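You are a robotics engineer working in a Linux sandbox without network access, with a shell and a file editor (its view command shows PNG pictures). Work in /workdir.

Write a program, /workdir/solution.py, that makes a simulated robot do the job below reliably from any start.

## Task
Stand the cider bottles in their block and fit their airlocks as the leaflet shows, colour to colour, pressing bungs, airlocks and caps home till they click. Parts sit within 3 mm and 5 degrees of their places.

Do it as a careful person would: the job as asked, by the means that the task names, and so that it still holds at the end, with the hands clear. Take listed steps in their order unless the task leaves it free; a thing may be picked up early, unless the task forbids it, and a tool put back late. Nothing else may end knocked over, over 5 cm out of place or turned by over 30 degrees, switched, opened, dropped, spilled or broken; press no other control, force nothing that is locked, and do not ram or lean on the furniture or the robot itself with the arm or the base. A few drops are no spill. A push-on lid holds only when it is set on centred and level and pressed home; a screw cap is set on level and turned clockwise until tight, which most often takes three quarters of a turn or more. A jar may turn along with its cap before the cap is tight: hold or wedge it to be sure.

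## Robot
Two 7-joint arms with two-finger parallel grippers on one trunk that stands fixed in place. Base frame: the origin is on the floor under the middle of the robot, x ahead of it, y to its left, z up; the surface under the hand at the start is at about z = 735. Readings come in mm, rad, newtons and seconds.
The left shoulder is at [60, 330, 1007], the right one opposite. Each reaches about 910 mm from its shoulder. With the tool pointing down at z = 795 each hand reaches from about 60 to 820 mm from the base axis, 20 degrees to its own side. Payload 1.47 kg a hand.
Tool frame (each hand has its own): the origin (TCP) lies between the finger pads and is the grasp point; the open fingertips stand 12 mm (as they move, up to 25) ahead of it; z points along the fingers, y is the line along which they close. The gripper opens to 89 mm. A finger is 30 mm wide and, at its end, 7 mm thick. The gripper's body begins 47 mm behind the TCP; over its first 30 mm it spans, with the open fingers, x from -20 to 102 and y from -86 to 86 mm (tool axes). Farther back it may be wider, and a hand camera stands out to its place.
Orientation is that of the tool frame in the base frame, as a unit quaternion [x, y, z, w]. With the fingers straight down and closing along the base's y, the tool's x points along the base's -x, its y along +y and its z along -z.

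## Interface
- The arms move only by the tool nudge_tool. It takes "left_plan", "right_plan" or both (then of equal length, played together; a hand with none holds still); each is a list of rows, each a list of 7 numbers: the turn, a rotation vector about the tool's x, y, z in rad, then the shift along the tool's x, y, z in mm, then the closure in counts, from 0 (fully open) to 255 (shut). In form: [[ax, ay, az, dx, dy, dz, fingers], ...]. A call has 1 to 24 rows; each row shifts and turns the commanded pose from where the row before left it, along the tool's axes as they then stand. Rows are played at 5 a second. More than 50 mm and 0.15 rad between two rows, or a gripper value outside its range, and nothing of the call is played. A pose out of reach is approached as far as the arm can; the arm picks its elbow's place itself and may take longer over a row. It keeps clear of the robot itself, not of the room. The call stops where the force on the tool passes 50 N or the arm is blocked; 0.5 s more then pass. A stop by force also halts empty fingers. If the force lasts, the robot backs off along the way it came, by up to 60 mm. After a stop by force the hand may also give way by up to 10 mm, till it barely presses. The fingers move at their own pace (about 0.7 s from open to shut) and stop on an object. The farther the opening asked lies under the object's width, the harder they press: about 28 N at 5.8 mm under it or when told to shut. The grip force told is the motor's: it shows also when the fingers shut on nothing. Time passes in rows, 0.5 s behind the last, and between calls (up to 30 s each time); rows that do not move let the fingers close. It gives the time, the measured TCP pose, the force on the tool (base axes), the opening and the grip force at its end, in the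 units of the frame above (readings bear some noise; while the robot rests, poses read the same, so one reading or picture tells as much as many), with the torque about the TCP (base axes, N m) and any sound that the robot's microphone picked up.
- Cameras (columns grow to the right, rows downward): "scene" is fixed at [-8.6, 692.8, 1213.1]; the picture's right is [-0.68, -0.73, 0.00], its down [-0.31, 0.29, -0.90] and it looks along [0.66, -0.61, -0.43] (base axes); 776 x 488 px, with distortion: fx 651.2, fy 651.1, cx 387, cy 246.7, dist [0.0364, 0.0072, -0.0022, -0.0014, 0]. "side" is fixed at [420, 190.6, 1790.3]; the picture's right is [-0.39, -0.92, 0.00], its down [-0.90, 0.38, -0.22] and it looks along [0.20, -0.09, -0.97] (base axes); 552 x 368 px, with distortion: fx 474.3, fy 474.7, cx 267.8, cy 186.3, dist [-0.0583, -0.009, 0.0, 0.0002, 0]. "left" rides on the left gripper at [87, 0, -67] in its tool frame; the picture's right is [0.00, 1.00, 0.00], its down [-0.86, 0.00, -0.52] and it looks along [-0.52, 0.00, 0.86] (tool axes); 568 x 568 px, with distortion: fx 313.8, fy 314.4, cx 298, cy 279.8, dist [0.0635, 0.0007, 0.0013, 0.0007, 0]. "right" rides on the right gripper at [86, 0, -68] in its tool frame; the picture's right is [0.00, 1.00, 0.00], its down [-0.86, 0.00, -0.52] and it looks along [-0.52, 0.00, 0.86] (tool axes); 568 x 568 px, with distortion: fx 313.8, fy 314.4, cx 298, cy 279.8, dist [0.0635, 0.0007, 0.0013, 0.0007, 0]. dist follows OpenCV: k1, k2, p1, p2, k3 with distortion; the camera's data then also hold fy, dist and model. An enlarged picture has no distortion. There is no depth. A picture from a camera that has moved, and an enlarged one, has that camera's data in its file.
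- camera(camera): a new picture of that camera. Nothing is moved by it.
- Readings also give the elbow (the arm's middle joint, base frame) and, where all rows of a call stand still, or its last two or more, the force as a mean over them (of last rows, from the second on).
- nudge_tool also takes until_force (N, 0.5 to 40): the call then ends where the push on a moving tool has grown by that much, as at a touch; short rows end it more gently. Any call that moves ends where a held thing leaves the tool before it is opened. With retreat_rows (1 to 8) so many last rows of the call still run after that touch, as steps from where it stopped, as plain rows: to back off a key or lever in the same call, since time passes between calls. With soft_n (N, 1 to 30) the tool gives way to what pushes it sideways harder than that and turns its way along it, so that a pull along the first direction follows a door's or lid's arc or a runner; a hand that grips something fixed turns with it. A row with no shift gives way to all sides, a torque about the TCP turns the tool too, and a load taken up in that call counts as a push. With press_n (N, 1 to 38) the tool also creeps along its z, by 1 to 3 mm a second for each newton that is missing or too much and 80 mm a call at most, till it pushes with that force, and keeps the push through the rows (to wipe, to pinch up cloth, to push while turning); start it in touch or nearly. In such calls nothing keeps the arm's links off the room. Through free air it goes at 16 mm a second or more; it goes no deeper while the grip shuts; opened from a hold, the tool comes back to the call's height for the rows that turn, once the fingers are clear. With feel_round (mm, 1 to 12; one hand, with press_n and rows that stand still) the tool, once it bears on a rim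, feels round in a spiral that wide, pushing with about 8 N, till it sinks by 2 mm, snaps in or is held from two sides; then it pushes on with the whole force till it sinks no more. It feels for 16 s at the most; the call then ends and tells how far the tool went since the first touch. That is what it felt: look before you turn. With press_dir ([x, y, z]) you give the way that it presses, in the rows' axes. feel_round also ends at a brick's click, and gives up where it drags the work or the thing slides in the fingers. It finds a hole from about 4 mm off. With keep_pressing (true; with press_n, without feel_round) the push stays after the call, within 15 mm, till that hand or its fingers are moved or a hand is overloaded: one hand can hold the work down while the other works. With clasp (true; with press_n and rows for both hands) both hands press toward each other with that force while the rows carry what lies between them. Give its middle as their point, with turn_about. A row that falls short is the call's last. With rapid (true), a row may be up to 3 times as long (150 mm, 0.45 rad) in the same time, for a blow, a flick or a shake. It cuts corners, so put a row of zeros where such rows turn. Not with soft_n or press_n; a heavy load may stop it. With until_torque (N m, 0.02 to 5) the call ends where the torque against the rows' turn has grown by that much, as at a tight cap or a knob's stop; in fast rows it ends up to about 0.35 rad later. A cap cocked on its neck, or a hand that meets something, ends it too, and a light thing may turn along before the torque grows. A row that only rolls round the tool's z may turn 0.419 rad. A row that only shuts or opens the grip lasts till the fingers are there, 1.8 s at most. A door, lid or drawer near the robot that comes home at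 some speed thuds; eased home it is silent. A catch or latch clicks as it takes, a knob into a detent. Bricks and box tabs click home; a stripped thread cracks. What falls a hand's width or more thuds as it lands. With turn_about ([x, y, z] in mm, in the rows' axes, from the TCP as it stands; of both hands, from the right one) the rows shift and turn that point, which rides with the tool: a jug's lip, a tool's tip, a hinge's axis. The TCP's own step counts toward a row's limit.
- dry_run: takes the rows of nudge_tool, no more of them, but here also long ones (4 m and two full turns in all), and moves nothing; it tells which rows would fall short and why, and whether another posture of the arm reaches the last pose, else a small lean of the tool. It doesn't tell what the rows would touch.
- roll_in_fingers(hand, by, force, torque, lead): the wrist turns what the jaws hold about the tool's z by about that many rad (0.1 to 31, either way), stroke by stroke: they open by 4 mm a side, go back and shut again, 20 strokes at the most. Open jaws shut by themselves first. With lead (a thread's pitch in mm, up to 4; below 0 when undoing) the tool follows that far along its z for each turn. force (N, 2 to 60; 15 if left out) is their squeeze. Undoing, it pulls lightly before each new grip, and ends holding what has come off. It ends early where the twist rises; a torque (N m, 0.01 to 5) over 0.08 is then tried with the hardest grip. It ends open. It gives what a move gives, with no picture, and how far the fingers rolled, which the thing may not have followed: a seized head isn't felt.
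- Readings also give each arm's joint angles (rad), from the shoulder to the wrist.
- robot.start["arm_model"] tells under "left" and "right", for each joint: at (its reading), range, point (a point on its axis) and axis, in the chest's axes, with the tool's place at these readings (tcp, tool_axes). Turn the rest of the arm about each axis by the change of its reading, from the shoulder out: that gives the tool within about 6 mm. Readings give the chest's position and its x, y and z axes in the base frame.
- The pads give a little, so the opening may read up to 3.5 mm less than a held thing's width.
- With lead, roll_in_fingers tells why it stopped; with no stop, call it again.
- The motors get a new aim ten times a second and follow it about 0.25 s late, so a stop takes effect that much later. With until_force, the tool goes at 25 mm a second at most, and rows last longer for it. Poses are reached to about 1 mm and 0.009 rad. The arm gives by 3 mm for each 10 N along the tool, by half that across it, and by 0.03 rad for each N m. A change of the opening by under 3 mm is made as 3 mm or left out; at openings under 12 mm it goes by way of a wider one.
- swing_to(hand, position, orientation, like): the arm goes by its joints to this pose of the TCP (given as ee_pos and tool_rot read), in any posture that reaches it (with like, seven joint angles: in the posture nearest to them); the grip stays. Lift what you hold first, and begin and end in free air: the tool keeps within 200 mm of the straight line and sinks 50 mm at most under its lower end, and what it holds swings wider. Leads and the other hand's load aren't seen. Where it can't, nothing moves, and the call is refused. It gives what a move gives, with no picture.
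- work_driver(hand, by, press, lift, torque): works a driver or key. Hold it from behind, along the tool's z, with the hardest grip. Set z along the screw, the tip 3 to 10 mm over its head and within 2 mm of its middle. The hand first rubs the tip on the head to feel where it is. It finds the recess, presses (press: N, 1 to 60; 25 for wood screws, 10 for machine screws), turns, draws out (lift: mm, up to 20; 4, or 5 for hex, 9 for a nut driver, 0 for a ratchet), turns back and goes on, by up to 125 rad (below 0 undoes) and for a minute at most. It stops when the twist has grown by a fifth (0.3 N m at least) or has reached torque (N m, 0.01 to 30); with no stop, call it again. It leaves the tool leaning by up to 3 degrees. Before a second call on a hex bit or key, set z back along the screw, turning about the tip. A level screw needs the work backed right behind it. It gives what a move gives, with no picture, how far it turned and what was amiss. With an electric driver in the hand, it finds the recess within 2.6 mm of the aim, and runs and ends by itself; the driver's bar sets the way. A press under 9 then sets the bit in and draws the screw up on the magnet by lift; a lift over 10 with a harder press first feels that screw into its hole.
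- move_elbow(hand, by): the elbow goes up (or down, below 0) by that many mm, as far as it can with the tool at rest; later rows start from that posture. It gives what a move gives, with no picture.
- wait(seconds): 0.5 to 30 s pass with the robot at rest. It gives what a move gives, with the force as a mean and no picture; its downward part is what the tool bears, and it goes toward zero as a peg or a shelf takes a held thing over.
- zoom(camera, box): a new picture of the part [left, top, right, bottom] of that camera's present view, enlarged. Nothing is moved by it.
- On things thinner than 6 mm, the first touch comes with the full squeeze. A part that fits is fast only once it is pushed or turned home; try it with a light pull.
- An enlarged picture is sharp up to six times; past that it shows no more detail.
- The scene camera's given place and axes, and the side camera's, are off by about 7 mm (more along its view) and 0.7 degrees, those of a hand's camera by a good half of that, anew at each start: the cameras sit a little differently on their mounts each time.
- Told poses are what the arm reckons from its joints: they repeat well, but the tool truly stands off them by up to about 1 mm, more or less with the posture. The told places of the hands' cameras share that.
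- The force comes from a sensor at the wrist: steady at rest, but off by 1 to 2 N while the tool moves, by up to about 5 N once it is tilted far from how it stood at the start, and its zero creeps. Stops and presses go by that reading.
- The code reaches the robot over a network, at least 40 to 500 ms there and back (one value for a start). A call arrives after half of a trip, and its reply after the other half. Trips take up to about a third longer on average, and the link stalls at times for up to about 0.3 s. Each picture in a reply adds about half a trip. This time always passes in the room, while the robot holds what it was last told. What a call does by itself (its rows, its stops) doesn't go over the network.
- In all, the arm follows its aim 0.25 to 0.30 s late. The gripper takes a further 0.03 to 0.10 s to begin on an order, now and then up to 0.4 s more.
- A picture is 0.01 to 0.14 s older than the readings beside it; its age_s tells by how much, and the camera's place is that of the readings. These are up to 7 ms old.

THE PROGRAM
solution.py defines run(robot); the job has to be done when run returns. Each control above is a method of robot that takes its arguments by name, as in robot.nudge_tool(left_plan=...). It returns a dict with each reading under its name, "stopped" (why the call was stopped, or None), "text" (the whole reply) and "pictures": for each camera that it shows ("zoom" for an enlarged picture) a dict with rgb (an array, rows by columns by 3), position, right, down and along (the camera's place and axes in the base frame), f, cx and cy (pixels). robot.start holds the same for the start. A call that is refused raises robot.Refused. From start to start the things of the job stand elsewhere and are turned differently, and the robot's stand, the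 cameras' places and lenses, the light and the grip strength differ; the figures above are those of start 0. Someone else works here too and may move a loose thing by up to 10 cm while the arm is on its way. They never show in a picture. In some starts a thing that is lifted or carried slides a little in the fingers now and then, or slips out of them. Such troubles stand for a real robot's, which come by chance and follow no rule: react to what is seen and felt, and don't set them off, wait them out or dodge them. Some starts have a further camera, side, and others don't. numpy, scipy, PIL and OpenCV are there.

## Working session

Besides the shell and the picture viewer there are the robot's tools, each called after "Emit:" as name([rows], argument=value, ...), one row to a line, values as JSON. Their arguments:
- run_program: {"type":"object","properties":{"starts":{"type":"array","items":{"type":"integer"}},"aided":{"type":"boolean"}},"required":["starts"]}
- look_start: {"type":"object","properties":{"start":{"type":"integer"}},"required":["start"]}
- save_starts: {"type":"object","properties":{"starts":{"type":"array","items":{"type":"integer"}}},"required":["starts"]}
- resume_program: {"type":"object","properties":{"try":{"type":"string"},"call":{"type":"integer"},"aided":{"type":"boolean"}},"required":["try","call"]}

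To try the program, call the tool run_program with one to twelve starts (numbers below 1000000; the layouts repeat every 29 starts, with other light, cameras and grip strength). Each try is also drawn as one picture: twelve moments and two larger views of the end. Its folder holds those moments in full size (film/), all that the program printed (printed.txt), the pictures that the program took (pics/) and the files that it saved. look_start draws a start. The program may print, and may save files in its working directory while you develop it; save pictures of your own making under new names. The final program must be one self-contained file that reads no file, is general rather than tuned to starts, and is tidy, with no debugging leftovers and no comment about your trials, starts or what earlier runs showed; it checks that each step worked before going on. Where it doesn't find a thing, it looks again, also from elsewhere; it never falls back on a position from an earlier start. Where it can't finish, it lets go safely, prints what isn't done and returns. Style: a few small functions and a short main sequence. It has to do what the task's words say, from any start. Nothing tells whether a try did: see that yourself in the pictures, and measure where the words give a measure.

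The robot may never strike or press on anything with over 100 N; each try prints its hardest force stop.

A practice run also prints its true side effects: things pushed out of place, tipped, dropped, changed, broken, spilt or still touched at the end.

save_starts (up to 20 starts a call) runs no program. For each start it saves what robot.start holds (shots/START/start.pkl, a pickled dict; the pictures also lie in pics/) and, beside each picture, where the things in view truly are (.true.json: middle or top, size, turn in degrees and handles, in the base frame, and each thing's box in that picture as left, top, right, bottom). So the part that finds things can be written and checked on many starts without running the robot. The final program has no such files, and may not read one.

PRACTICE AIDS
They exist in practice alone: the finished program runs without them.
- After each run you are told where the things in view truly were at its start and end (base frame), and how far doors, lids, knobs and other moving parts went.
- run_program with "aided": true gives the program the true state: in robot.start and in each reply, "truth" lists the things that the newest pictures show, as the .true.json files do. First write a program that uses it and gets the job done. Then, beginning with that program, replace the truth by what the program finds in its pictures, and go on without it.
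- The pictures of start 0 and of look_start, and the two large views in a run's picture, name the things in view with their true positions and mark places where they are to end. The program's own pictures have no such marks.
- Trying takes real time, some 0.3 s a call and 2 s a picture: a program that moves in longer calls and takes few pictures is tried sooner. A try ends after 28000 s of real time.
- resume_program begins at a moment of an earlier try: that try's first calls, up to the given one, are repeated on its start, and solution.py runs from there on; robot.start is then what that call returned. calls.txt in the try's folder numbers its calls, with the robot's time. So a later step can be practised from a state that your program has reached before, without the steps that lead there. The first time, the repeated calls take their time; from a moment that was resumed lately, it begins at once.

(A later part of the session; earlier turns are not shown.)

Emit:
run_program(starts=[1063,1064,1065,1066,1067,1068,1069,1070,1071,1072,1073,1074])

```text
start 1063: the program ran to its end; ended at 737 s after 516 calls; force stops 0; side effects: none; picture: runs/051_start1063/film.png
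truly, at the start (base frame, mm): bottle block middle [478.0, -18.0, 758.0], turned -115.0 degrees; apple cider bottle middle [760.0, 140.0, 810.0], turned 45.0 degrees; float middle [706.0, -147.0, 752.0], turned 132.0 degrees; pear cider bottle middle [508.0, -232.0, 810.0], turned 89.0 degrees; float middle [752.0, 17.0, 752.0], turned 19.0 degrees; bung middle [611.0, 5.0, 750.0], turned -154.0 degrees; airlock middle [669.0, 262.0, 753.0], turned -155.0 degrees; airlock cap middle [530.0, 151.0, 741.0], turned -105.0 degrees; bung middle [717.0, -436.0, 750.0], turned -31.0 degrees; airlock middle [740.0, -311.0, 752.0], turned -92.0 degrees; airlock cap middle [673.0, -78.0, 741.0], turned -26.0 degrees; airlock holder middle [626.0, 346.0, 748.0], turned -111.0 degrees; airlock holder middle [597.0, -328.0, 748.0], turned -89.0 degrees
truly, at the end (base frame, mm): bottle block middle [478.0, -17.0, 758.0], turned -115.0 degrees; apple cider bottle middle [508.0, 31.0, 822.0], turned -116.0 degrees; float middle [460.0, -71.0, 942.0], turned -126.0 degrees; pear cider bottle middle [460.0, -71.0, 822.0], turned -117.0 degrees; float middle [508.0, 32.0, 942.0], turned -4.0 degrees; bung middle [508.0, 31.0, 896.0], turned 160.0 degrees; airlock middle [508.0, 31.0, 928.0], turned 68.0 degrees; airlock cap middle [508.0, 31.0, 963.0], turned -119.0 degrees; bung middle [460.0, -71.0, 896.0], turned -44.0 degrees; airlock middle [460.0, -71.0, 928.0], turned 92.0 degrees; airlock cap middle [460.0, -71.0, 963.0], turned -86.0 degrees
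Trouble: the float is not where it was expected.

start 1064: the program ran to its end; ended at 855 s after 463 calls; force stops 0; side effects: none; picture: runs/051_start1064/film.png
truly, at the start (base frame, mm): bottle block middle [502.0, -100.0, 758.0], turned 0.0 degrees; apple cider bottle middle [781.0, 110.0, 810.0], turned -154.0 degrees; float middle [408.0, 60.0, 752.0], turned -76.0 degrees; pear cider bottle middle [667.0, -232.0, 810.0], turned 168.0 degrees; float middle [587.0, -229.0, 752.0], turned -112.0 degrees; bung middle [432.0, 131.0, 750.0], turned 119.0 degrees; airlock middle [705.0, 203.0, 753.0], turned 142.0 degrees; airlock cap middle [365.0, 123.0, 741.0], turned 29.0 degrees; bung middle [606.0, 15.0, 750.0], turned 50.0 degrees; airlock middle [490.0, -198.0, 753.0], turned 169.0 degrees; airlock cap middle [403.0, -239.0, 741.0], turned -23.0 degrees; airlock holder middle [644.0, -310.0, 748.0], turned -90.0 degrees
truly, at the end (base frame, mm): bottle block middle [502.0, -99.0, 758.0], turned 0.0 degrees; apple cider bottle middle [447.0, -92.0, 822.0], turned 1.0 degrees; float middle [447.0, -92.0, 942.0], turned 84.0 degrees; pear cider bottle middle [559.0, -93.0, 822.0], turned 1.0 degrees; float middle [559.0, -93.0, 942.0], turned 5.0 degrees; bung middle [447.0, -92.0, 896.0], turned 92.0 degrees; airlock middle [447.0, -92.0, 928.0], turned 117.0 degrees; airlock cap middle [447.0, -92.0, 963.0], turned -1.0 degrees; bung middle [559.0, -93.0, 896.0], turned -85.0 degrees; airlock middle [559.0, -93.0, 928.0], turned -73.0 degrees; airlock cap middle [559.0, -93.0, 963.0], turned 80.0 degrees
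Trouble: the float is not where it was expected.

start 1065: the program ran to its end; ended at 765 s after 425 calls; force stops 0; side effects: none; picture: runs/051_start1065/film.png
truly, at the start (base frame, mm): bottle block middle [648.0, 86.0, 758.0], turned -95.0 degrees; apple cider bottle middle [685.0, 283.0, 810.0], turned -74.0 degrees; float middle [552.0, 47.0, 752.0], turned 51.0 degrees; pear cider bottle middle [735.0, -107.0, 810.0], turned -51.0 degrees; float middle [660.0, -69.0, 752.0], turned -146.0 degrees; bung middle [746.0, 379.0, 750.0], turned 115.0 degrees; airlock middle [688.0, 458.0, 753.0], turned 9.0 degrees; airlock cap middle [577.0, 299.0, 741.0], turned -41.0 degrees; bung middle [766.0, 90.0, 750.0], turned -4.0 degrees; airlock middle [479.0, -2.0, 753.0], turned -70.0 degrees; airlock cap middle [486.0, 169.0, 741.0], turned -34.0 degrees; airlock holder middle [644.0, -210.0, 748.0], turned -90.0 degrees; airlock holder middle [644.0, 390.0, 748.0], turned -90.0 degrees
truly, at the end (base frame, mm): bottle block middle [649.0, 85.0, 758.0], turned -95.0 degrees; apple cider bottle middle [660.0, 141.0, 822.0], turned -94.0 degrees; float middle [660.0, 140.0, 942.0], turned -37.0 degrees; pear cider bottle middle [650.0, 29.0, 822.0], turned -95.0 degrees; float middle [649.0, 28.0, 942.0], turned 153.0 degrees; bung middle [660.0, 141.0, 896.0], turned 5.0 degrees; airlock middle [660.0, 141.0, 928.0], turned 85.0 degrees; airlock cap middle [660.0, 141.0, 963.0], turned 124.0 degrees; bung middle [650.0, 29.0, 896.0], turned 72.0 degrees; airlock middle [650.0, 29.0, 928.0], turned -68.0 degrees; airlock cap middle [650.0, 29.0, 963.0], turned 57.0 degrees

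start 1066: the program ran to its end; ended at 1010 s after 599 calls; force stops 0; side effects: none; picture: runs/051_start1066/film.png
truly, at the start (base frame, mm): bottle block middle [563.0, 7.0, 758.0], turned -69.0 degrees; apple cider bottle middle [739.0, 141.0, 810.0], turned -91.0 degrees; float middle [366.0, 175.0, 752.0], turned -143.0 degrees; pear cider bottle middle [769.0, -198.0, 810.0], turned 3.0 degrees; float middle [813.0, -52.0, 752.0], turned -86.0 degrees; bung middle [611.0, 182.0, 750.0], turned -145.0 degrees; airlock middle [725.0, 223.0, 753.0], turned -9.0 degrees; airlock cap middle [545.0, 409.0, 741.0], turned -36.0 degrees; bung middle [435.0, -251.0, 750.0], turned -10.0 degrees; airlock middle [541.0, -175.0, 753.0], turned 29.0 degrees; airlock cap middle [697.0, -199.0, 741.0], turned -94.0 degrees; airlock holder middle [644.0, 290.0, 748.0], turned -90.0 degrees; airlock holder middle [644.0, -310.0, 748.0], turned -90.0 degrees
truly, at the end (base frame, mm): bottle block middle [563.0, 7.0, 758.0], turned -69.0 degrees; apple cider bottle middle [549.0, 60.0, 822.0], turned -70.0 degrees; float middle [550.0, 61.0, 942.0], turned 82.0 degrees; pear cider bottle middle [589.0, -43.0, 822.0], turned -70.0 degrees; float middle [588.0, -42.0, 942.0], turned -74.0 degrees; bung middle [549.0, 60.0, 896.0], turned -60.0 degrees; airlock middle [549.0, 60.0, 928.0], turned 75.0 degrees; airlock cap middle [549.0, 60.0, 963.0], turned -66.0 degrees; bung middle [589.0, -43.0, 896.0], turned 35.0 degrees; airlock middle [589.0, -43.0, 928.0], turned -133.0 degrees; airlock cap middle [589.0, -43.0, 963.0], turned 27.0 degrees
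Trouble: the red bung is not where it was expected.
Trouble: the red bung cannot be set down as it is held.
Trouble: the red bung cannot be set down as it is held.

start 1067: the program ran to its end; ended at 762 s after 436 calls; force stops 0; side effects: none; picture: runs/051_start1067/film.png
truly, at the start (base frame, mm): bottle block middle [698.0, 79.0, 758.0], turned 176.0 degrees; apple cider bottle middle [491.0, 145.0, 810.0], turned 168.0 degrees; float middle [600.0, 225.0, 752.0], turned -165.0 degrees; pear cider bottle middle [749.0, -65.0, 810.0], turned -172.0 degrees; float middle [560.0, -107.0, 752.0], turned -79.0 degrees; bung middle [655.0, 292.0, 750.0], turned -9.0 degrees; airlock middle [732.0, 353.0, 753.0], turned 85.0 degrees; airlock cap middle [736.0, 201.0, 741.0], turned -164.0 degrees; bung middle [503.0, 66.0, 750.0], turned -152.0 degrees; airlock middle [641.0, -57.0, 753.0], turned -104.0 degrees; airlock cap middle [468.0, 3.0, 741.0], turned -24.0 degrees; airlock holder middle [694.0, -160.0, 748.0], turned -90.0 degrees
truly, at the end (base frame, mm): bottle block middle [698.0, 79.0, 758.0], turned 176.0 degrees; apple cider bottle middle [755.0, 70.0, 822.0], turned 176.0 degrees; float middle [754.0, 71.0, 942.0], turned -80.0 degrees; pear cider bottle middle [643.0, 76.0, 822.0], turned 175.0 degrees; float middle [643.0, 76.0, 942.0], turned 149.0 degrees; bung middle [755.0, 70.0, 896.0], turned -53.0 degrees; airlock middle [755.0, 70.0, 928.0], turned -136.0 degrees; airlock cap middle [755.0, 70.0, 963.0], turned -120.0 degrees; bung middle [643.0, 76.0, 896.0], turned -50.0 degrees; airlock middle [643.0, 76.0, 928.0], turned -120.0 degrees; airlock cap middle [643.0, 76.0, 963.0], turned 21.0 degrees

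start 1068: the program ran to its end; ended at 1109 s after 552 calls; force stops 0; side effects: none; picture: runs/051_start1068/film.png
truly, at the start (base frame, mm): bottle block middle [459.0, -78.0, 758.0], turned -117.0 degrees; apple cider bottle middle [907.0, 336.0, 810.0], turned 171.0 degrees; float middle [660.0, 95.0, 752.0], turned 24.0 degrees; pear cider bottle middle [707.0, -176.0, 810.0], turned 68.0 degrees; float middle [601.0, -31.0, 752.0], turned -86.0 degrees; bung middle [620.0, 41.0, 750.0], turned -39.0 degrees; airlock middle [827.0, 19.0, 753.0], turned 144.0 degrees; airlock cap middle [622.0, 182.0, 741.0], turned 115.0 degrees; bung middle [707.0, -26.0, 750.0], turned 95.0 degrees; airlock middle [728.0, -374.0, 753.0], turned 157.0 degrees; airlock cap middle [606.0, -138.0, 741.0], turned 157.0 degrees; airlock holder middle [694.0, -310.0, 748.0], turned -90.0 degrees
truly, at the end (base frame, mm): bottle block middle [460.0, -78.0, 758.0], turned -117.0 degrees; apple cider bottle middle [491.0, -30.0, 822.0], turned -116.0 degrees; float middle [439.0, -132.0, 942.0], turned 26.0 degrees; pear cider bottle middle [439.0, -129.0, 822.0], turned -116.0 degrees; float middle [491.0, -30.0, 942.0], turned -8.0 degrees; bung middle [491.0, -30.0, 896.0], turned -63.0 degrees; airlock middle [491.0, -30.0, 928.0], turned -142.0 degrees; airlock cap middle [491.0, -30.0, 963.0], turned 104.0 degrees; bung middle [439.0, -129.0, 896.0], turned 4.0 degrees; airlock middle [439.0, -129.0, 928.0], turned -51.0 degrees; airlock cap middle [439.0, -129.0, 963.0], turned 68.0 degrees
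Trouble: the left arm was stopped on its way.

start 1069: the program ran to its end; ended at 802 s after 441 calls; force stops 0; side effects: none; picture: runs/051_start1069/film.png
truly, at the start (base frame, mm): bottle block middle [681.0, -136.0, 758.0], turned -179.0 degrees; apple cider bottle middle [411.0, 3.0, 810.0], turned 40.0 degrees; float middle [665.0, -39.0, 752.0], turned 173.0 degrees; pear cider bottle middle [464.0, -97.0, 810.0], turned 2.0 degrees; float middle [730.0, -29.0, 752.0], turned -18.0 degrees; bung middle [823.0, 40.0, 750.0], turned 153.0 degrees; airlock middle [710.0, 79.0, 753.0], turned -176.0 degrees; airlock cap middle [514.0, 169.0, 741.0], turned 84.0 degrees; bung middle [514.0, -447.0, 750.0], turned -165.0 degrees; airlock middle [501.0, -374.0, 753.0], turned 149.0 degrees; airlock cap middle [713.0, -259.0, 741.0], turned 12.0 degrees; airlock holder middle [644.0, 240.0, 748.0], turned -90.0 degrees; airlock holder middle [644.0, -360.0, 748.0], turned -90.0 degrees
truly, at the end (base frame, mm): bottle block middle [681.0, -136.0, 758.0], turned -179.0 degrees; apple cider bottle middle [738.0, -141.0, 822.0], turned -179.0 degrees; float middle [626.0, -142.0, 942.0], turned 72.0 degrees; pear cider bottle middle [626.0, -143.0, 822.0], turned -178.0 degrees; float middle [738.0, -140.0, 943.0], turned 24.0 degrees; bung middle [738.0, -141.0, 896.0], turned 140.0 degrees; airlock middle [738.0, -141.0, 929.0], turned 146.0 degrees; airlock cap middle [738.0, -141.0, 964.0], turned 68.0 degrees; bung middle [626.0, -143.0, 896.0], turned -47.0 degrees; airlock middle [626.0, -143.0, 928.0], turned -172.0 degrees; airlock cap middle [626.0, -143.0, 963.0], turned 58.0 degrees
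Trouble: the green bung is not where it was expected.

start 1070: the program ran to its end; ended at 800 s after 462 calls; force stops 0; side effects: none; picture: runs/051_start1070/film.png
truly, at the start (base frame, mm): bottle block middle [593.0, -41.0, 758.0], turned 80.0 degrees; apple cider bottle middle [620.0, 464.0, 810.0], turned -155.0 degrees; float middle [375.0, 274.0, 752.0], turned 30.0 degrees; pear cider bottle middle [851.0, -242.0, 810.0], turned -9.0 degrees; float middle [688.0, 115.0, 752.0], turned 70.0 degrees; bung middle [620.0, 279.0, 750.0], turned 25.0 degrees; airlock middle [774.0, 261.0, 753.0], turned -161.0 degrees; airlock cap middle [706.0, 457.0, 741.0], turned 134.0 degrees; bung middle [393.0, -227.0, 750.0], turned 123.0 degrees; airlock middle [520.0, -342.0, 753.0], turned -66.0 degrees; airlock cap middle [473.0, -50.0, 741.0], turned 13.0 degrees; airlock holder middle [644.0, 340.0, 748.0], turned -90.0 degrees
truly, at the end (base frame, mm): bottle block middle [593.0, -41.0, 758.0], turned 80.0 degrees; apple cider bottle middle [579.0, -96.0, 822.0], turned 78.0 degrees; float middle [597.0, 15.0, 942.0], turned -135.0 degrees; pear cider bottle middle [598.0, 15.0, 822.0], turned 84.0 degrees; float middle [579.0, -97.0, 942.0], turned 176.0 degrees; bung middle [579.0, -96.0, 896.0], turned -40.0 degrees; airlock middle [579.0, -96.0, 928.0], turned 176.0 degrees; airlock cap middle [579.0, -96.0, 963.0], turned 164.0 degrees; bung middle [598.0, 15.0, 896.0], turned 135.0 degrees; airlock middle [598.0, 15.0, 928.0], turned 83.0 degrees; airlock cap middle [598.0, 15.0, 963.0], turned 59.0 degrees

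start 1071: the program ran to its end; ended at 895 s after 552 calls; force stops 0; side effects: none; picture: runs/051_start1071/film.png
truly, at the start (base frame, mm): bottle block middle [546.0, 156.0, 758.0], turned 160.0 degrees; apple cider bottle middle [714.0, -9.0, 810.0], turned -22.0 degrees; float middle [604.0, 281.0, 752.0], turned 82.0 degrees; pear cider bottle middle [535.0, 11.0, 810.0], turned 114.0 degrees; float middle [742.0, 181.0, 752.0], turned 97.0 degrees; bung middle [703.0, 301.0, 750.0], turned 162.0 degrees; airlock middle [501.0, 308.0, 753.0], turned -109.0 degrees; airlock cap middle [824.0, 477.0, 741.0], turned 52.0 degrees; bung middle [697.0, -268.0, 750.0], turned 125.0 degrees; airlock middle [431.0, -135.0, 753.0], turned 165.0 degrees; airlock cap middle [756.0, -197.0, 741.0], turned -75.0 degrees; airlock holder middle [528.0, -155.0, 748.0], turned -105.0 degrees; airlock holder middle [644.0, 390.0, 748.0], turned -90.0 degrees
truly, at the end (base frame, mm): bottle block middle [546.0, 156.0, 758.0], turned 160.0 degrees; apple cider bottle middle [598.0, 132.0, 822.0], turned 159.0 degrees; float middle [598.0, 133.0, 942.0], turned -7.0 degrees; pear cider bottle middle [493.0, 171.0, 822.0], turned 160.0 degrees; float middle [492.0, 171.0, 942.0], turned -129.0 degrees; bung middle [598.0, 132.0, 896.0], turned 75.0 degrees; airlock middle [598.0, 132.0, 928.0], turned 75.0 degrees; airlock cap middle [598.0, 132.0, 963.0], turned 139.0 degrees; bung middle [493.0, 171.0, 896.0], turned 90.0 degrees; airlock middle [493.0, 171.0, 928.0], turned 102.0 degrees; airlock cap middle [493.0, 171.0, 963.0], turned -149.0 degrees
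Trouble: the red bung is not where it was expected.
Trouble: the red bung cannot be set down as it is held.

start 1072: the program ran to its end; ended at 662 s after 446 calls; force stops 0; side effects: none; picture: runs/051_start1072/film.png
truly, at the start (base frame, mm): bottle block middle [675.0, -27.0, 758.0], turned -71.0 degrees; apple cider bottle middle [506.0, 71.0, 810.0], turned 127.0 degrees; float middle [502.0, -92.0, 752.0], turned -172.0 degrees; pear cider bottle middle [741.0, -212.0, 810.0], turned 113.0 degrees; float middle [605.0, -252.0, 752.0], turned -53.0 degrees; bung middle [629.0, 256.0, 759.0], turned -4.0 degrees; airlock middle [764.0, 337.0, 753.0], turned -57.0 degrees; airlock cap middle [575.0, 191.0, 741.0], turned -150.0 degrees; bung middle [429.0, -215.0, 750.0], turned 31.0 degrees; airlock middle [496.0, -325.0, 753.0], turned -94.0 degrees; airlock cap middle [840.0, -291.0, 741.0], turned -115.0 degrees; airlock holder middle [644.0, -310.0, 748.0], turned -90.0 degrees
truly, at the end (base frame, mm): bottle block middle [675.0, -27.0, 758.0], turned -71.0 degrees; apple cider bottle middle [662.0, 27.0, 822.0], turned -71.0 degrees; float middle [662.0, 27.0, 942.0], turned 83.0 degrees; pear cider bottle middle [699.0, -79.0, 822.0], turned -70.0 degrees; float middle [699.0, -78.0, 942.0], turned -112.0 degrees; bung middle [662.0, 27.0, 896.0], turned 3.0 degrees; airlock middle [662.0, 27.0, 928.0], turned -141.0 degrees; airlock cap middle [662.0, 27.0, 963.0], turned -179.0 degrees; bung middle [699.0, -79.0, 896.0], turned -76.0 degrees; airlock middle [699.0, -79.0, 928.0], turned -135.0 degrees; airlock cap middle [699.0, -79.0, 963.0], turned -115.0 degrees

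start 1073: the program ran to its end; ended at 780 s after 525 calls; force stops 0; side effects: none; picture: runs/051_start1073/film.png
truly, at the start (base frame, mm): bottle block middle [672.0, 91.0, 758.0], turned -96.0 degrees; apple cider bottle middle [538.0, 117.0, 810.0], turned 38.0 degrees; float middle [484.0, 390.0, 752.0], turned -71.0 degrees; pear cider bottle middle [812.0, -89.0, 810.0], turned 100.0 degrees; float middle [558.0, 3.0, 752.0], turned -53.0 degrees; bung middle [686.0, 261.0, 750.0], turned -115.0 degrees; airlock middle [600.0, 303.0, 753.0], turned 157.0 degrees; airlock cap middle [792.0, 45.0, 741.0], turned 23.0 degrees; bung middle [550.0, -242.0, 750.0], turned -7.0 degrees; airlock middle [580.0, -121.0, 753.0], turned 58.0 degrees; airlock cap middle [449.0, -62.0, 741.0], turned 128.0 degrees; airlock holder middle [694.0, -210.0, 748.0], turned -90.0 degrees; airlock holder middle [694.0, 390.0, 748.0], turned -90.0 degrees
truly, at the end (base frame, mm): bottle block middle [672.0, 91.0, 758.0], turned -96.0 degrees; apple cider bottle middle [685.0, 146.0, 822.0], turned -96.0 degrees; float middle [673.0, 36.0, 942.0], turned 17.0 degrees; pear cider bottle middle [674.0, 34.0, 822.0], turned -95.0 degrees; float middle [685.0, 145.0, 942.0], turned -97.0 degrees; bung middle [685.0, 146.0, 896.0], turned -130.0 degrees; airlock middle [685.0, 146.0, 928.0], turned 175.0 degrees; airlock cap middle [685.0, 146.0, 963.0], turned -8.0 degrees; bung middle [674.0, 34.0, 896.0], turned 86.0 degrees; airlock middle [674.0, 34.0, 928.0], turned -147.0 degrees; airlock cap middle [674.0, 34.0, 963.0], turned -22.0 degrees

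start 1074: the program ran to its end; ended at 672 s after 414 calls; force stops 0; side effects: none; picture: runs/051_start1074/film.png
truly, at the start (base frame, mm): bottle block middle [714.0, 157.0, 758.0], turned -94.0 degrees; apple cider bottle middle [595.0, 261.0, 810.0], turned -131.0 degrees; float middle [466.0, 231.0, 752.0], turned -108.0 degrees; pear cider bottle middle [821.0, -21.0, 810.0], turned -79.0 degrees; float middle [484.0, 147.0, 752.0], turned 8.0 degrees; bung middle [533.0, 378.0, 750.0], turned 53.0 degrees; airlock middle [624.0, 579.0, 753.0], turned 8.0 degrees; airlock cap middle [821.0, 485.0, 741.0], turned 0.0 degrees; bung middle [593.0, 70.0, 750.0], turned 22.0 degrees; airlock middle [581.0, 136.0, 753.0], turned -27.0 degrees; airlock cap middle [503.0, -54.0, 741.0], turned 16.0 degrees; airlock holder middle [694.0, -160.0, 748.0], turned -90.0 degrees
truly, at the end (base frame, mm): bottle block middle [715.0, 157.0, 758.0], turned -94.0 degrees; apple cider bottle middle [724.0, 214.0, 822.0], turned -94.0 degrees; float middle [717.0, 102.0, 942.0], turned 33.0 degrees; pear cider bottle middle [718.0, 102.0, 822.0], turned -92.0 degrees; float middle [725.0, 214.0, 942.0], turned 133.0 degrees; bung middle [724.0, 214.0, 896.0], turned 163.0 degrees; airlock middle [724.0, 214.0, 928.0], turned 155.0 degrees; airlock cap middle [724.0, 214.0, 963.0], turned -30.0 degrees; bung middle [718.0, 102.0, 896.0], turned -38.0 degrees; airlock middle [718.0, 102.0, 928.0], turned -143.0 degrees; airlock cap middle [718.0, 102.0, 963.0], turned -105.0 degrees
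```

```bash
cd /workdir && cat dev/fo.py && OMP_NUM_THREADS=1 python3 dev/fo.py 051; ls runs/051_start1068; cat runs/051_start1068/printed.txt
```

```text
# precise float-in-airlock offsets from the look after the release
exec(open('/workdir/dev/w.py').read())
import json
ims=[];res=[]
for d in sorted(glob.glob(f'/workdir/runs/{sys.argv[1]}_start*')):
    js=sorted(glob.glob(d+'/pics/*_zoom.json'),key=lambda f:int(os.path.basename(f).split('_')[0]))
    tint=table_tint(np.array(Image.open(d+'/pics/000_right.png'))[...,:3]); out=[]
    for j in js[len(js)//2:]:
        p=json.load(open(j)); p['rgb']=np.array(Image.open(j[:-4]+'png'))[...,:3]
        v=View(p,tint,np.eye(4)); ray=v.ray((v.size-1)/2); P=v.eye+ray*(942-v.eye[2])/ray[2]
        if ray[2]>-.02: continue
        rad=v.scale(P)*v.size[0]/2
        if not 30<rad<50: continue
        c=[(v.labels==l).mean() for l in (RED,GREEN)]; col=('red','green')[int(np.argmax(c))]
        A=Thing('airlock',col,frame((*P[:2],891))); A.pose,sa=refine(A,[v],(4,4,2,0,0,0),(10,3,1.5,1))
        F=Thing('float','',shifted(A.pose,34*UP))
        best=max([refine(F.at(shifted(F.pose,o)),[v],(2,2,0.2,0,0,0),(3,1.5,1)) for o in [np.zeros(3),*lathe((0,2.5))[::10]]],key=lambda f:f[1])
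        if sa>.38 and best[1]>.5:
            o=(best[0]-A.pose)[:3,3]; y=unit(v.pose[:3,0]*[1,1,0]); x=np.cross(y,UP)
            out.append(f"{os.path.basename(j)[:3]} {col[0]} t{np.degrees(np.arctan2(v.pose[2,1],-v.pose[2,2]))+31:.0f} sh{sa:.2f}/{best[1]:.2f} x{o@x:.1f} y{o@y:.1f} |{norm(o[:2]):.1f}|")
            ims.append(overlay(v,[(A.shape,A.pose),(F.shape,best[0])])); res.append(norm(o[:2]))
    print(d[-13:],'; '.join(out),flush=True)
print(np.sort(res).round(1))
montage(ims[:24],6,300)
051_start1063 464 r t47 sh0.54/0.83 x-0.3 y-1.1 |1.1|; 489 g t62 sh0.47/0.72 x-0.5 y-0.1 |0.5|; 505 r t62 sh0.62/0.95 x-0.7 y-1.0 |1.2|; 536 r t63 sh0.51/0.76 x0.6 y-0.3 |0.7|; 546 r t63 sh0.51/0.75 x0.6 y-0.3 |0.6|
051_start1064 423 r t62 sh0.49/0.66 x0.3 y-0.2 |0.3|; 448 g t61 sh0.53/0.74 x-0.1 y0.2 |0.3|
051_start1065 381 g t61 sh0.50/0.59 x0.4 y0.2 |0.5|; 408 g t47 sh0.53/0.72 x-0.0 y0.4 |0.4|; 459 r t48 sh0.55/0.87 x-0.3 y0.3 |0.4|
051_start1066 
051_start1067 379 r t91 sh0.50/0.60 x-1.3 y0.4 |1.3|; 409 g t62 sh0.56/0.68 x0.3 y0.1 |0.4|
051_start1068 510 g t62 sh0.53/0.51 x0.1 y0.3 |0.3|; 533 g t46 sh0.55/0.64 x0.9 y1.4 |1.6|
051_start1069 398 r t46 sh0.52/0.76 x-0.1 y-0.4 |0.4|; 426 g t61 sh0.49/0.72 x-0.1 y-0.3 |0.3|
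051_start1070 444 g t61 sh0.49/0.54 x0.3 y0.0 |0.3|
051_start1071 
051_start1072 398 r t46 sh0.44/0.78 x-0.4 y0.0 |0.4|; 425 g t48 sh0.49/0.81 x0.1 y-0.5 |0.6|
051_start1073 466 r t77 sh0.51/0.61 x0.5 y0.2 |0.5|; 494 g t77 sh0.50/0.63 x-2.2 y0.4 |2.3|
051_start1074 360 r t75 sh0.46/0.59 x0.3 y0.7 |0.7|; 391 g t46 sh0.49/0.78 x0.7 y0.4 |0.8|; 440 r t47 sh0.57/0.86 x0.4 y0.6 |0.8|
[0.3 0.3 0.3 0.3 0.3 0.4 0.4 0.4 0.4 0.4 0.5 0.5 0.5 0.6 0.6 0.7 0.7 0.8 0.8 1.1 1.2 1.3 1.6 2.3]
calls.txt
film
film.png
pics
printed.txt
solution.py
Trouble: the left arm was stopped on its way.
```

```bash
cd /workdir && grep -n -i "stop\|block" runs/051_start1068/calls.txt | head -30; head -5 runs/051_start1068/calls.txt | cut -c1-300
```

```text
1 1.6 s swing_to
2 4.1 s swing_to
3 6.8 s swing_to
4 9.7 s swing_to
5 12.3 s swing_to
```

View /workdir/runs/051_start1068/film.png

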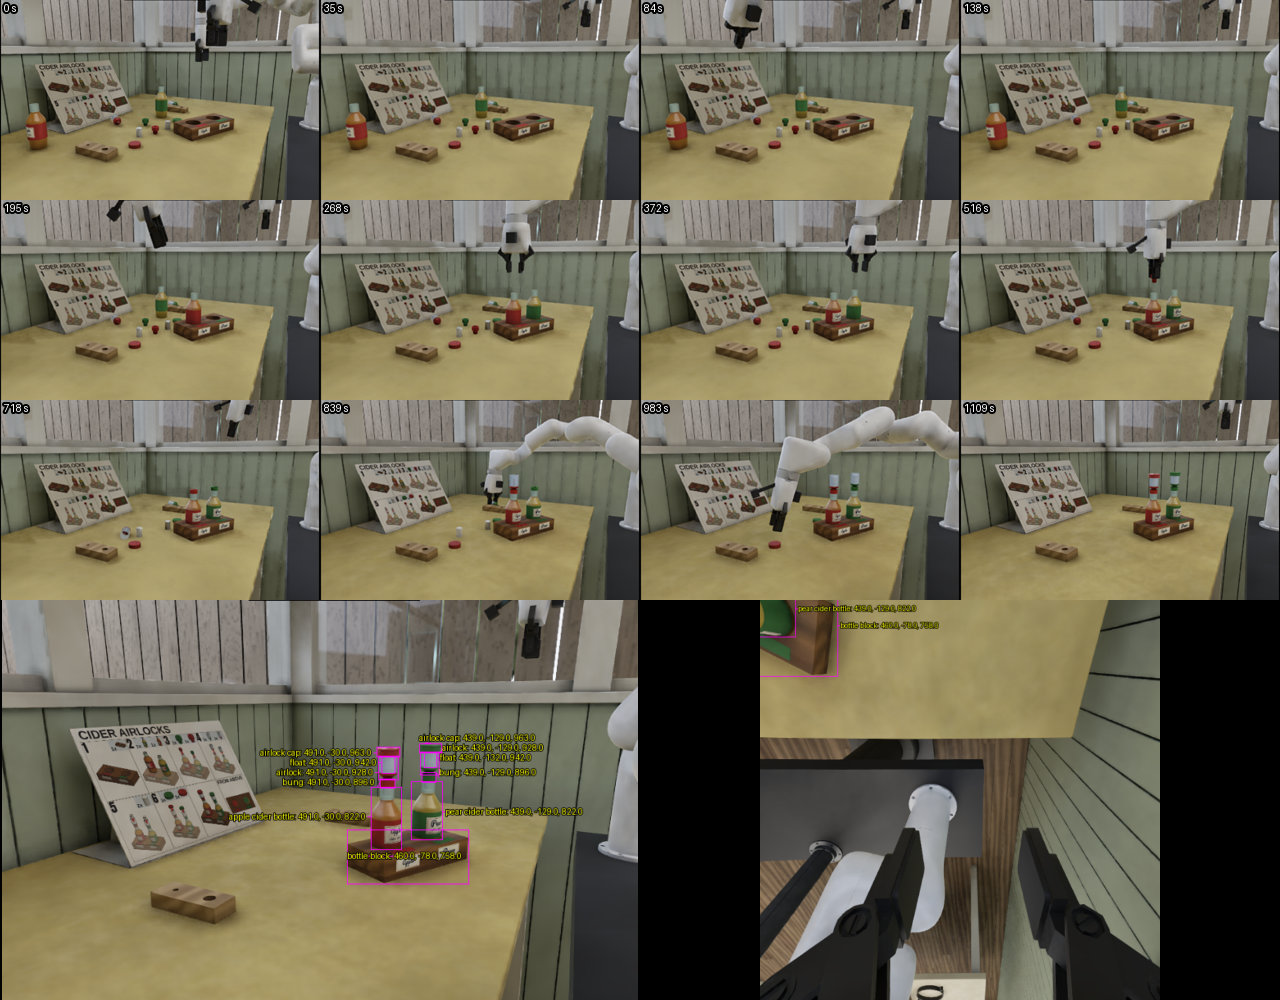

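```bash
cd /workdir && cat src/h_job.py
```

```text
# ---------------------------------------------------------------- handling parts

GENTLE, FIRM = (8, 11, 14, 17, 20), (24, 28, 33, 38)
# The parts that click, with the opening at which the fingertips bear on their tops.
TAMP_OPENING = {'bung': 8, 'airlock': 27, 'cap': 10}
# How far a fitted part may be shifted and turned from where it is thought to be.
IN_PLACE = (2, 2, 0.7, 0, 0, 0)


def let_go(arm, things=()):
    """Opens the fingers by stages, so that they do not flick the load, and draws back."""
    width = arm.width
    for opening in (width - 2.4, width + 0.8, max(opening_at(arm.pose, arm.load, things), width + min(SLACKS))):
        arm.open_to(opening)
    arm.load = None
    arm.slide(arm.aim @ BACK)


def set_down(arm, things):
    """Lowers the load straight down till it bears, and lets go."""
    part = arm.load
    if arm.width > 5:
        arm.slide(lowered(part, arm.load_pose, TABLE - 6) @ arm.grasp, step=3, until_force=4)
    part.pose = at_rest(part, arm.load_pose)
    let_go(arm, things)


def close_on(arm, part, grasp, things):
    """Goes the last of the way to the part, makes sure that it is still there and shuts the fingers."""
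    arm.slide(part.pose @ grasp @ BACK)
    if not arm.slide(part.pose @ grasp, until_force=8):
        raise Trouble(f'the hand met something on its way to the {part}')
    locate(arm, part, things, table_play(part, 1))
    if norm((arm.pose - part.pose @ grasp)[:2, 3]) > 3:
        arm.slide(part.pose @ grasp, step=3, until_force=8)
    error, opening = inv(arm.pose) @ part.pose @ grasp, arm.width
    arm.open_to(0)
    if arm.width < 5:
        arm.open_to(opening)
        raise Trouble(f'the fingers missed the {part}')
    arm.load, arm.grasp = part, grasp @ inv(frame(error[:3, 3] * (1, 0, 1), turn_of(error) * (0, 1, 0)))


def take_hold(move, part, things):
    """Goes to the part and grips it; gives False if a close look shows it the other way round."""
    arm, part.pose = move.arm, move.tool @ inv(move.grasp)
    park(arm.other, things)
    arm.open_to(opening_at(move.tool, part, things))
    arm.shunned.append(move.tool)
    travel(arm, move.tool @ BACK, things, move.joints)
    if not inspect(arm, part, things):
        return False
    try:
        close_on(arm, part, move.grasp, things)
    except Trouble:
        arm.slide(move.tool @ BACK)
        raise
    return True


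def pick(move, part, things):
    """Takes hold of the part and lifts it; tells whether it did."""
    arm = move.arm
    if not take_hold(move, part, things):
        return False
    try:
        arm.slide(shifted(arm.aim, LIFT))
        check_grip(arm)
    except Trouble:
        set_down(arm, things)
        raise
    arm.shunned.pop()
    return True


def best_reach(arm, poses, things, supports=()):
    """The easiest of these poses for the load, spun as suits the arm, and the arm's posture there."""
    move = cheapest(Reaches(arm, arm.load, shifted(pose, 3 * UP), things, supports, arm.grasp[None]).best()
                    for pose in poses)
    if move.cost == np.inf:
        raise Trouble(f'the {arm.load} cannot be set down as it is held')
    return shifted(move.tool, -3 * UP) @ inv(arm.grasp), move.joints


def line_up(arm, pose, height, joints, things):
    """Brings the load this high over the pose, with a last look at how it is held."""
    travel(arm, shifted(pose @ arm.grasp, LIFT), things, joints)
    arm.slide(shifted(pose @ arm.grasp, height * UP))
    check_grip(arm)
    arm.slide(shifted(pose @ arm.grasp, height * UP), step=5)


def put_down(arm, poses, things):
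    pose, joints = best_reach(arm, poses, things)
    line_up(arm, pose, 10, joints, things)
    set_down(arm, things)


def vantage(arm, tool, joints, mouth, things):
    """A pose and posture near these from which the camera sees the mouth past the hand and its load."""
    eye, poses = arm.camera.mount[:3, 3], [shifted(tool, LIFT)]
    pitches = (0,) if arm.load.kind == 'bottle' else (0, -0.3, 0.3, -0.6, 0.6)
    for pitch, angle, distance in itertools.product(pitches, (0.05, 0.2, 0.35, 0.5), (180, 230, 280, 340)):
        turned = tool @ frame(turn=(0, pitch, 0))
        target = apply(turned, eye + distance * np.array([-np.sin(angle), 0, np.cos(angle)]))
        poses.append(shifted(turned, mouth - target))
    poses = np.array(poses)
    postures, reached = arm.chain.approach(poses, np.tile(joints, (len(poses), 1)))
    balls = arm.balls(postures, poses)
    others = [thing for thing in things if thing is not arm.load]
    usable = reached & (gap(others, balls) > 15) & (table_gap(balls) > 15) & (room_gap(balls, arm.other) > 10)
    rim = mouth + lathe((2, PINCH[arm.load.kind].width / 2 + 8))
    merits = -0.1 * norm(postures - joints, axis=1)
    for index, pose in enumerate(poses):
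        lines = sight_lines(apply(pose, eye), rim)
        seen = np.all([thing.distance(lines).min(1) > 1 for thing in (arm.load.at(pose @ inv(arm.grasp)), *others)], 0)
        sight = mouth - apply(pose, eye)
        ahead = unit(sight) @ pose[:3, 2] > 0.6
        merits[index] += 2 * seen.mean() * ahead - 0.6 * unit(sight)[2] - 0.002 * norm(sight)
    best = np.argmax(np.where(usable, merits, -np.inf))
    return poses[best], postures[best]


def push_down(arm, force, **options):
    """Pushes straight down with this force; gives the reply."""
    reply = arm.play([np.zeros(6)] * 8, press_n=force, press_dir=(-arm.pose[2, :3]).tolist(), **options)
    arm.aim = arm.pose
    return reply


def press(arm, forces):
    """Presses ever harder; tells whether there was a click."""
    height = arm.pose[2, 3]
    for force in forces:
        reply = push_down(arm, force, soft_n=2)
        if 'snap' in (reply.get('heard') or ''):
            return True
        if reply['stopped'] or arm.pose[2, 3] < height - 8:
            break
    return False


def tamp(arms, part, things):
    """Presses a part that sits in its socket home with the fingertips; tells whether it clicked."""
    opening = TAMP_OPENING[part.kind]
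    touches = np.array([tool_pose((part.height + 3.5) * UP, 0, tilt)
                        @ frame((12.3 * np.sign(tilt), 0, 3.5 - fingertip(opening)))
                        for tilt in np.radians(range(-60, 61, 15))])
    move = cheapest(Reaches(arm, part, part.pose, things, grasps=touches).best() for arm in arms)
    if move.cost == np.inf:
        raise Trouble(f'no hand can get at the top of the {part}')
    arm, touch = move.arm, inv(part.pose) @ move.tool
    park(arm.other, things)
    arm.open_to(opening)
    travel(arm, shifted(move.tool, LIFT), things, move.joints)
    locate(arm, part, things, (2, 2, 1, 0, 0, 0))
    arm.slide(shifted(part.pose @ touch, 25 * UP))
    clicked = not arm.slide(shifted(part.pose @ touch, -6 * UP), step=3, until_force=4) and press(arm, GENTLE + FIRM)
    arm.slide(shifted(arm.aim, LIFT))
    return clicked


def clear_of_rim(arm, pose, socket):
    """The load's pose, raised till the fingers can open without rubbing on the socket."""
    while gap([socket], carried(pose @ arm.grasp, hand_balls(arm.width))) < 4.5:
        pose = shifted(pose, 0.5 * UP)
    return pose


def aim_at_socket(arm, colour, bench):
    """Looks at the load's socket and lines the load up over it; gives the pose at which to let go."""
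    kind, things = arm.load.kind, bench.things
    pose, joints = best_reach(arm, [bench.release(kind, colour)], things, bench.stack(colour))
    lookout, posture = vantage(arm, pose @ arm.grasp, joints, bench.mouth(kind, colour), things)
    travel(arm, lookout, things, posture)
    spread, radius = ((4, 4, 0.7, 0, 0, 0.02), 110) if kind == 'bottle' else ((4, 4, 0.7, 0.012, 0.012, 0), 45)
    bench.confirm(arm, bench.socket(kind, colour), things, spread, bench.mouth(kind, colour), radius)
    pose[:3, 3] = bench.release(kind, colour)[:3, 3]
    line_up(arm, pose, bench.mouth(kind, colour)[2] - pose[2, 3] + 10, joints, things)
    return clear_of_rim(arm, pose, bench.socket(kind, colour)) if kind == 'float' else pose


def is_seen_at(arm, seat):
    """Whether a look at the load shows it upright at its seat."""
    with suppress(Trouble):
        check_grip(arm)
        return norm((arm.load_pose - seat)[:3, 3]) < 4.5 and angle_between(arm.load_pose[:3, 2], UP) < 0.07
    return False


def is_stuck(arm, free_force):
    """Draws the load up a little; if the bottle's weight comes along, sets it back and says so."""
    start = arm.pose
    arm.slide(shifted(arm.aim, 15 * UP), step=3)
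    stuck = arm.read('force')[2] < free_force - 1.2
    if stuck:
        arm.slide(start, step=3, until_force=8)
    return stuck


def insert(arm, colour, bench):
    """Brings the load into its socket, by sight and then also by feel; tells whether it clicked."""
    kind = arm.load.kind
    for attempt in range(3):
        pose = aim_at_socket(arm, colour, bench)
        free_force = arm.read('force')[2]
        arm.slide(shifted(pose @ arm.grasp, (0 if kind == 'float' else -6) * UP), step=3, until_force=4)
        if attempt and kind != 'float' and arm.load_pose[2, 3] > pose[2, 3] + 4.5:
            push_down(arm, 10, feel_round=4)
        entered = arm.width > 5 and arm.load_pose[2, 3] < pose[2, 3] + 4.5
        if kind in TAMP_OPENING:
            if entered and press(arm, GENTLE):
                return True
            if entered and is_seen_at(arm, pose) or is_stuck(arm, free_force):
                return press(arm, FIRM)
        elif entered:
            return False
        arm.slide(shifted(pose @ arm.grasp, LIFT))
        check_grip(arm)
    raise Trouble(f'the {arm.load} will not go in')


def stand_up(arms, bottle, things):
    """Raises a lying bottle by its neck: it swivels half of the way in the fingers, and the hand turns it the rest."""
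    lying, neck = bottle.pose, PINCH['bottle'].heights[0] * UP
    drag = 50 * lying[:3, 2] + 6 * UP
    edge = np.append(lying[:2, 3], TABLE) + drag
    tips = [frame(edge, angle * unit(np.cross(drag, UP))) @ frame(-edge) for angle in np.radians([15, 30, 45])]
    leaning = tips[-1] @ shifted(lying, drag)
    lift, moves = frame(apply(leaning, neck) - apply(lying, neck)), []
    for reach in (Reaches(arm, bottle, lying, things) for arm in arms):
        ends = tips[-1] @ lift @ reach.tools.reshape(-1, 4, 4)
        costs, _ = reach_costs(reach.arm, 'bottle', ends, [thing for thing in things if thing is not bottle], ())
        moves.append(reach.best(10 * np.abs(reach.tools[..., 2, 1]) + np.minimum(costs, 30).reshape(reach.costs.shape)))
    move = cheapest(moves)
    if move.cost == np.inf:
        raise Trouble(f'no hand can get at the neck of the {bottle}')
    arm = move.arm
    take_hold(move, bottle, things)
    raised = lift @ arm.aim
    arm.grasp = inv(shifted(leaning, apply(bottle.pose, neck) - apply(lying, neck))) @ raised
    if not all(arm.slide(tip @ raised, step=8) for tip in (np.eye(4), *tips)):
        raise Trouble(f'the {bottle} did not come upright')
    set_down(arm, things)


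def fetch(kind, colour, bench):
    """Gets a part into a hand that can fit it, by way of better spots on the table where need be."""
    part = bench.loose(kind, colour)
    if kind == 'bottle' and part.pose[2, 2] < 0.7:
        stand_up(bench.arms, part, bench.things)
    for _ in range(6):
        move = plan_move(bench.arms, part, bench.release(kind, colour), bench.things, bench.stack(colour))
        if pick(move, part, bench.things):
            if move.spot is None:
                return move.arm
            put_down(move.arm, [move.spot], bench.things)
    raise Trouble(f'the {part} cannot be brought into a useful grip')


def fit(kind, colour, bench):
    """Fits one part, sees that it sits in its place and presses it till it has clicked."""
    if (kind, colour) not in bench.fitted:
        if kind != 'bottle' and (STEPS[kind][0], colour) not in bench.fitted:
            fit(STEPS[kind][0], colour, bench)
        arm = fetch(kind, colour, bench)
        part = arm.load
        if not insert(arm, colour, bench) and kind in TAMP_OPENING:
            bench.unclicked.append(part)
        let_go(arm)
        bench.enter(part, colour)
        bench.confirm(arm, part, [], IN_PLACE)
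    part = bench.fitted[kind, colour]
    if part in bench.unclicked and tamp(bench.arms, part, bench.things):
        bench.unclicked.remove(part)


def make_room(kind, bench):
    """Moves loose parts aside that would be hard to get at once the parts of this kind are fitted."""
    coming = [Thing(kind, colour, bench.seat(kind, colour)) for colour in COLOURS]
    for part in [thing for thing in bench.others if thing.kind in STEPS]:
        cost = direct_move(bench.arms, part, part.pose, None, bench.things + coming).cost
        if cost > 5 and cost > direct_move(bench.arms, part, part.pose, None, bench.things).cost + 2:
            move = relay_move(bench.arms, part, None, bench.things, coming=coming)
            if move.cost < np.inf and pick(move, part, bench.things):
                put_down(move.arm, [move.spot], bench.things)


# ---------------------------------------------------------------- turning the labels to the front

# How high a bottle hangs while it is turned, and how far the arm gives under it.
HOVER, SAG = 3.5 * UP, 1.4 * UP


def label_error(bottle, bench):
    """Looks from the block's front at a bottle in it; gives the turn that would bring its label there."""
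    front, things = heading(-bench.block.pose[:3, 1]), bench.things
    facing = frame(bottle.pose[:3, 3], front * UP)
    move = cheapest(Reaches(arm, bottle, facing, things, grasps=LABEL_LOOKOUTS).best(8 * wrap(SPINS) ** 2)
                    for arm in bench.arms)
    if move.cost == np.inf:
        raise Trouble(f'no camera can get a view of the label of the {bottle}')
    park(move.arm.other, things)
    travel(move.arm, move.tool, things, move.joints)
    return wrap(front - label_heading(bottle, bench.confirm(move.arm, bottle, things, IN_PLACE)))


def centre(arm, colour, bench):
    """Shifts the bottle that hangs in its hole to the hole's middle, seeing both from where the hand is."""
    bottle, mouth = arm.load, bench.mouth('bottle', colour)
    locate(arm, bench.block, bench.things, (2, 2, 0, 0, 0, 0.02), mouth, 110)
    wanted = shifted(bench.seat('bottle', colour), HOVER)
    seen, _ = refine(bottle.at(wanted), [arm.camera.look(mouth, 80)], (2, 2, 0, 0, 0, 0), (4, 2, 1),
                     shape=bottle.shape[1:3])
    arm.slide(shifted(arm.aim, np.clip((wanted - seen)[:3, 3], -2, 2)))


def twist(colour, angle, bench):
    """Raises a bottle a little in its hole, turns it by as much of the angle as one grip allows and sets it back."""
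    bottle, things = bench.fitted['bottle', colour], bench.things
    move, stages = plan_turn(bench.arms, bottle, angle, things)
    arm = move.arm
    take_hold(move, bottle, things)
    neck, start = frame(apply(arm.load_pose, bottle.height * UP)), shifted(arm.aim, HOVER + SAG)
    with suppress(Trouble):
        if all(arm.slide(neck @ yawed(stage) @ inv(neck) @ start) for stage in (0, *stages)):
            arm.shunned.pop()
            centre(arm, colour, bench)
    arm.slide(shifted(arm.aim, -3 * HOVER), step=3, until_force=4)
    let_go(arm, things)
    bottle.pose = bench.seat('bottle', colour)


def face_front(colour, bench):
    """Turns a bottle in its hole till its label is seen to face the block's front."""
    fit('bottle', colour, bench)
    bottle = bench.fitted['bottle', colour]
    for _ in range(10):
        error = label_error(bottle, bench)
        bottle.pose = bench.seat('bottle', colour)
        if abs(error) < 0.03:
            bench.faced.append(bottle)
            return
        twist(colour, error, bench)


# ---------------------------------------------------------------- the job

TRIES = 20


def free_hands(bench):
    """Puts down whatever a hand still holds: at a free spot or, failing that, where the hand is.

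    A hand that has lost its load rises straight up, since the load may stand right beside it.
    """
    for arm in bench.arms:
        if arm.load and arm.width > 5:
            with suppress(Trouble):
                spots = free_spots(arm.load, bench.things)
                put_down(arm, [pose for spot in spots for pose in put_poses(arm.load, spot)], bench.things)
        if arm.load and arm.width > 5:
            set_down(arm, bench.things)
        elif arm.load:
            arm.slide(shifted(arm.aim, 2 * LIFT))
        arm.load = None


def persist(bench, step, *arguments):
    """Does a step; after trouble, frees the hands, looks at everything again and tries anew."""
    for attempt in range(TRIES):
        try:
            free_hands(bench)
            if attempt or not bench.block:
                bench.survey(thorough=attempt > 1)
            return step(*arguments, bench)
        except Trouble as trouble:
            print(f'Trouble: {trouble}.')
    raise Trouble('too many tries')


def fit_both(kind, bench):
    for colour in COLOURS:
        persist(bench, make_room, kind)
        persist(bench, fit, kind, colour)


def finish(bench):
    """Takes the hands clear, empty, and tells what is not done."""
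    with suppress(Trouble):
        free_hands(bench)
    for arm in bench.arms:
        with suppress(Trouble):
            park(arm, bench.things)
    for kind, colour in itertools.product(STEPS, COLOURS):
        if (kind, colour) not in bench.fitted:
            print(f'Not done: the {kind} of the {colour} side is not fitted.')
        elif bench.fitted[kind, colour] in bench.unclicked:
            print(f'Not sure: the {colour} {kind} was pressed hard, but no click was heard.')
        elif kind == 'bottle' and bench.fitted[kind, colour] not in bench.faced:
            print(f'Not done: the label of the {colour} bottle does not face the front.')


def run(robot):
    readings = dict(robot.start)
    left, right = Arm(robot, 'left', readings), Arm(robot, 'right', readings)
    left.other, right.other = right, left
    bench = Bench([left, right])
    with suppress(Trouble):
        fit_both('bottle', bench)
        for colour in COLOURS:
            with suppress(Trouble):
                persist(bench, face_front, colour)
        for kind in ('bung', 'airlock', 'float', 'cap'):
            fit_both(kind, bench)
    finish(bench)
```

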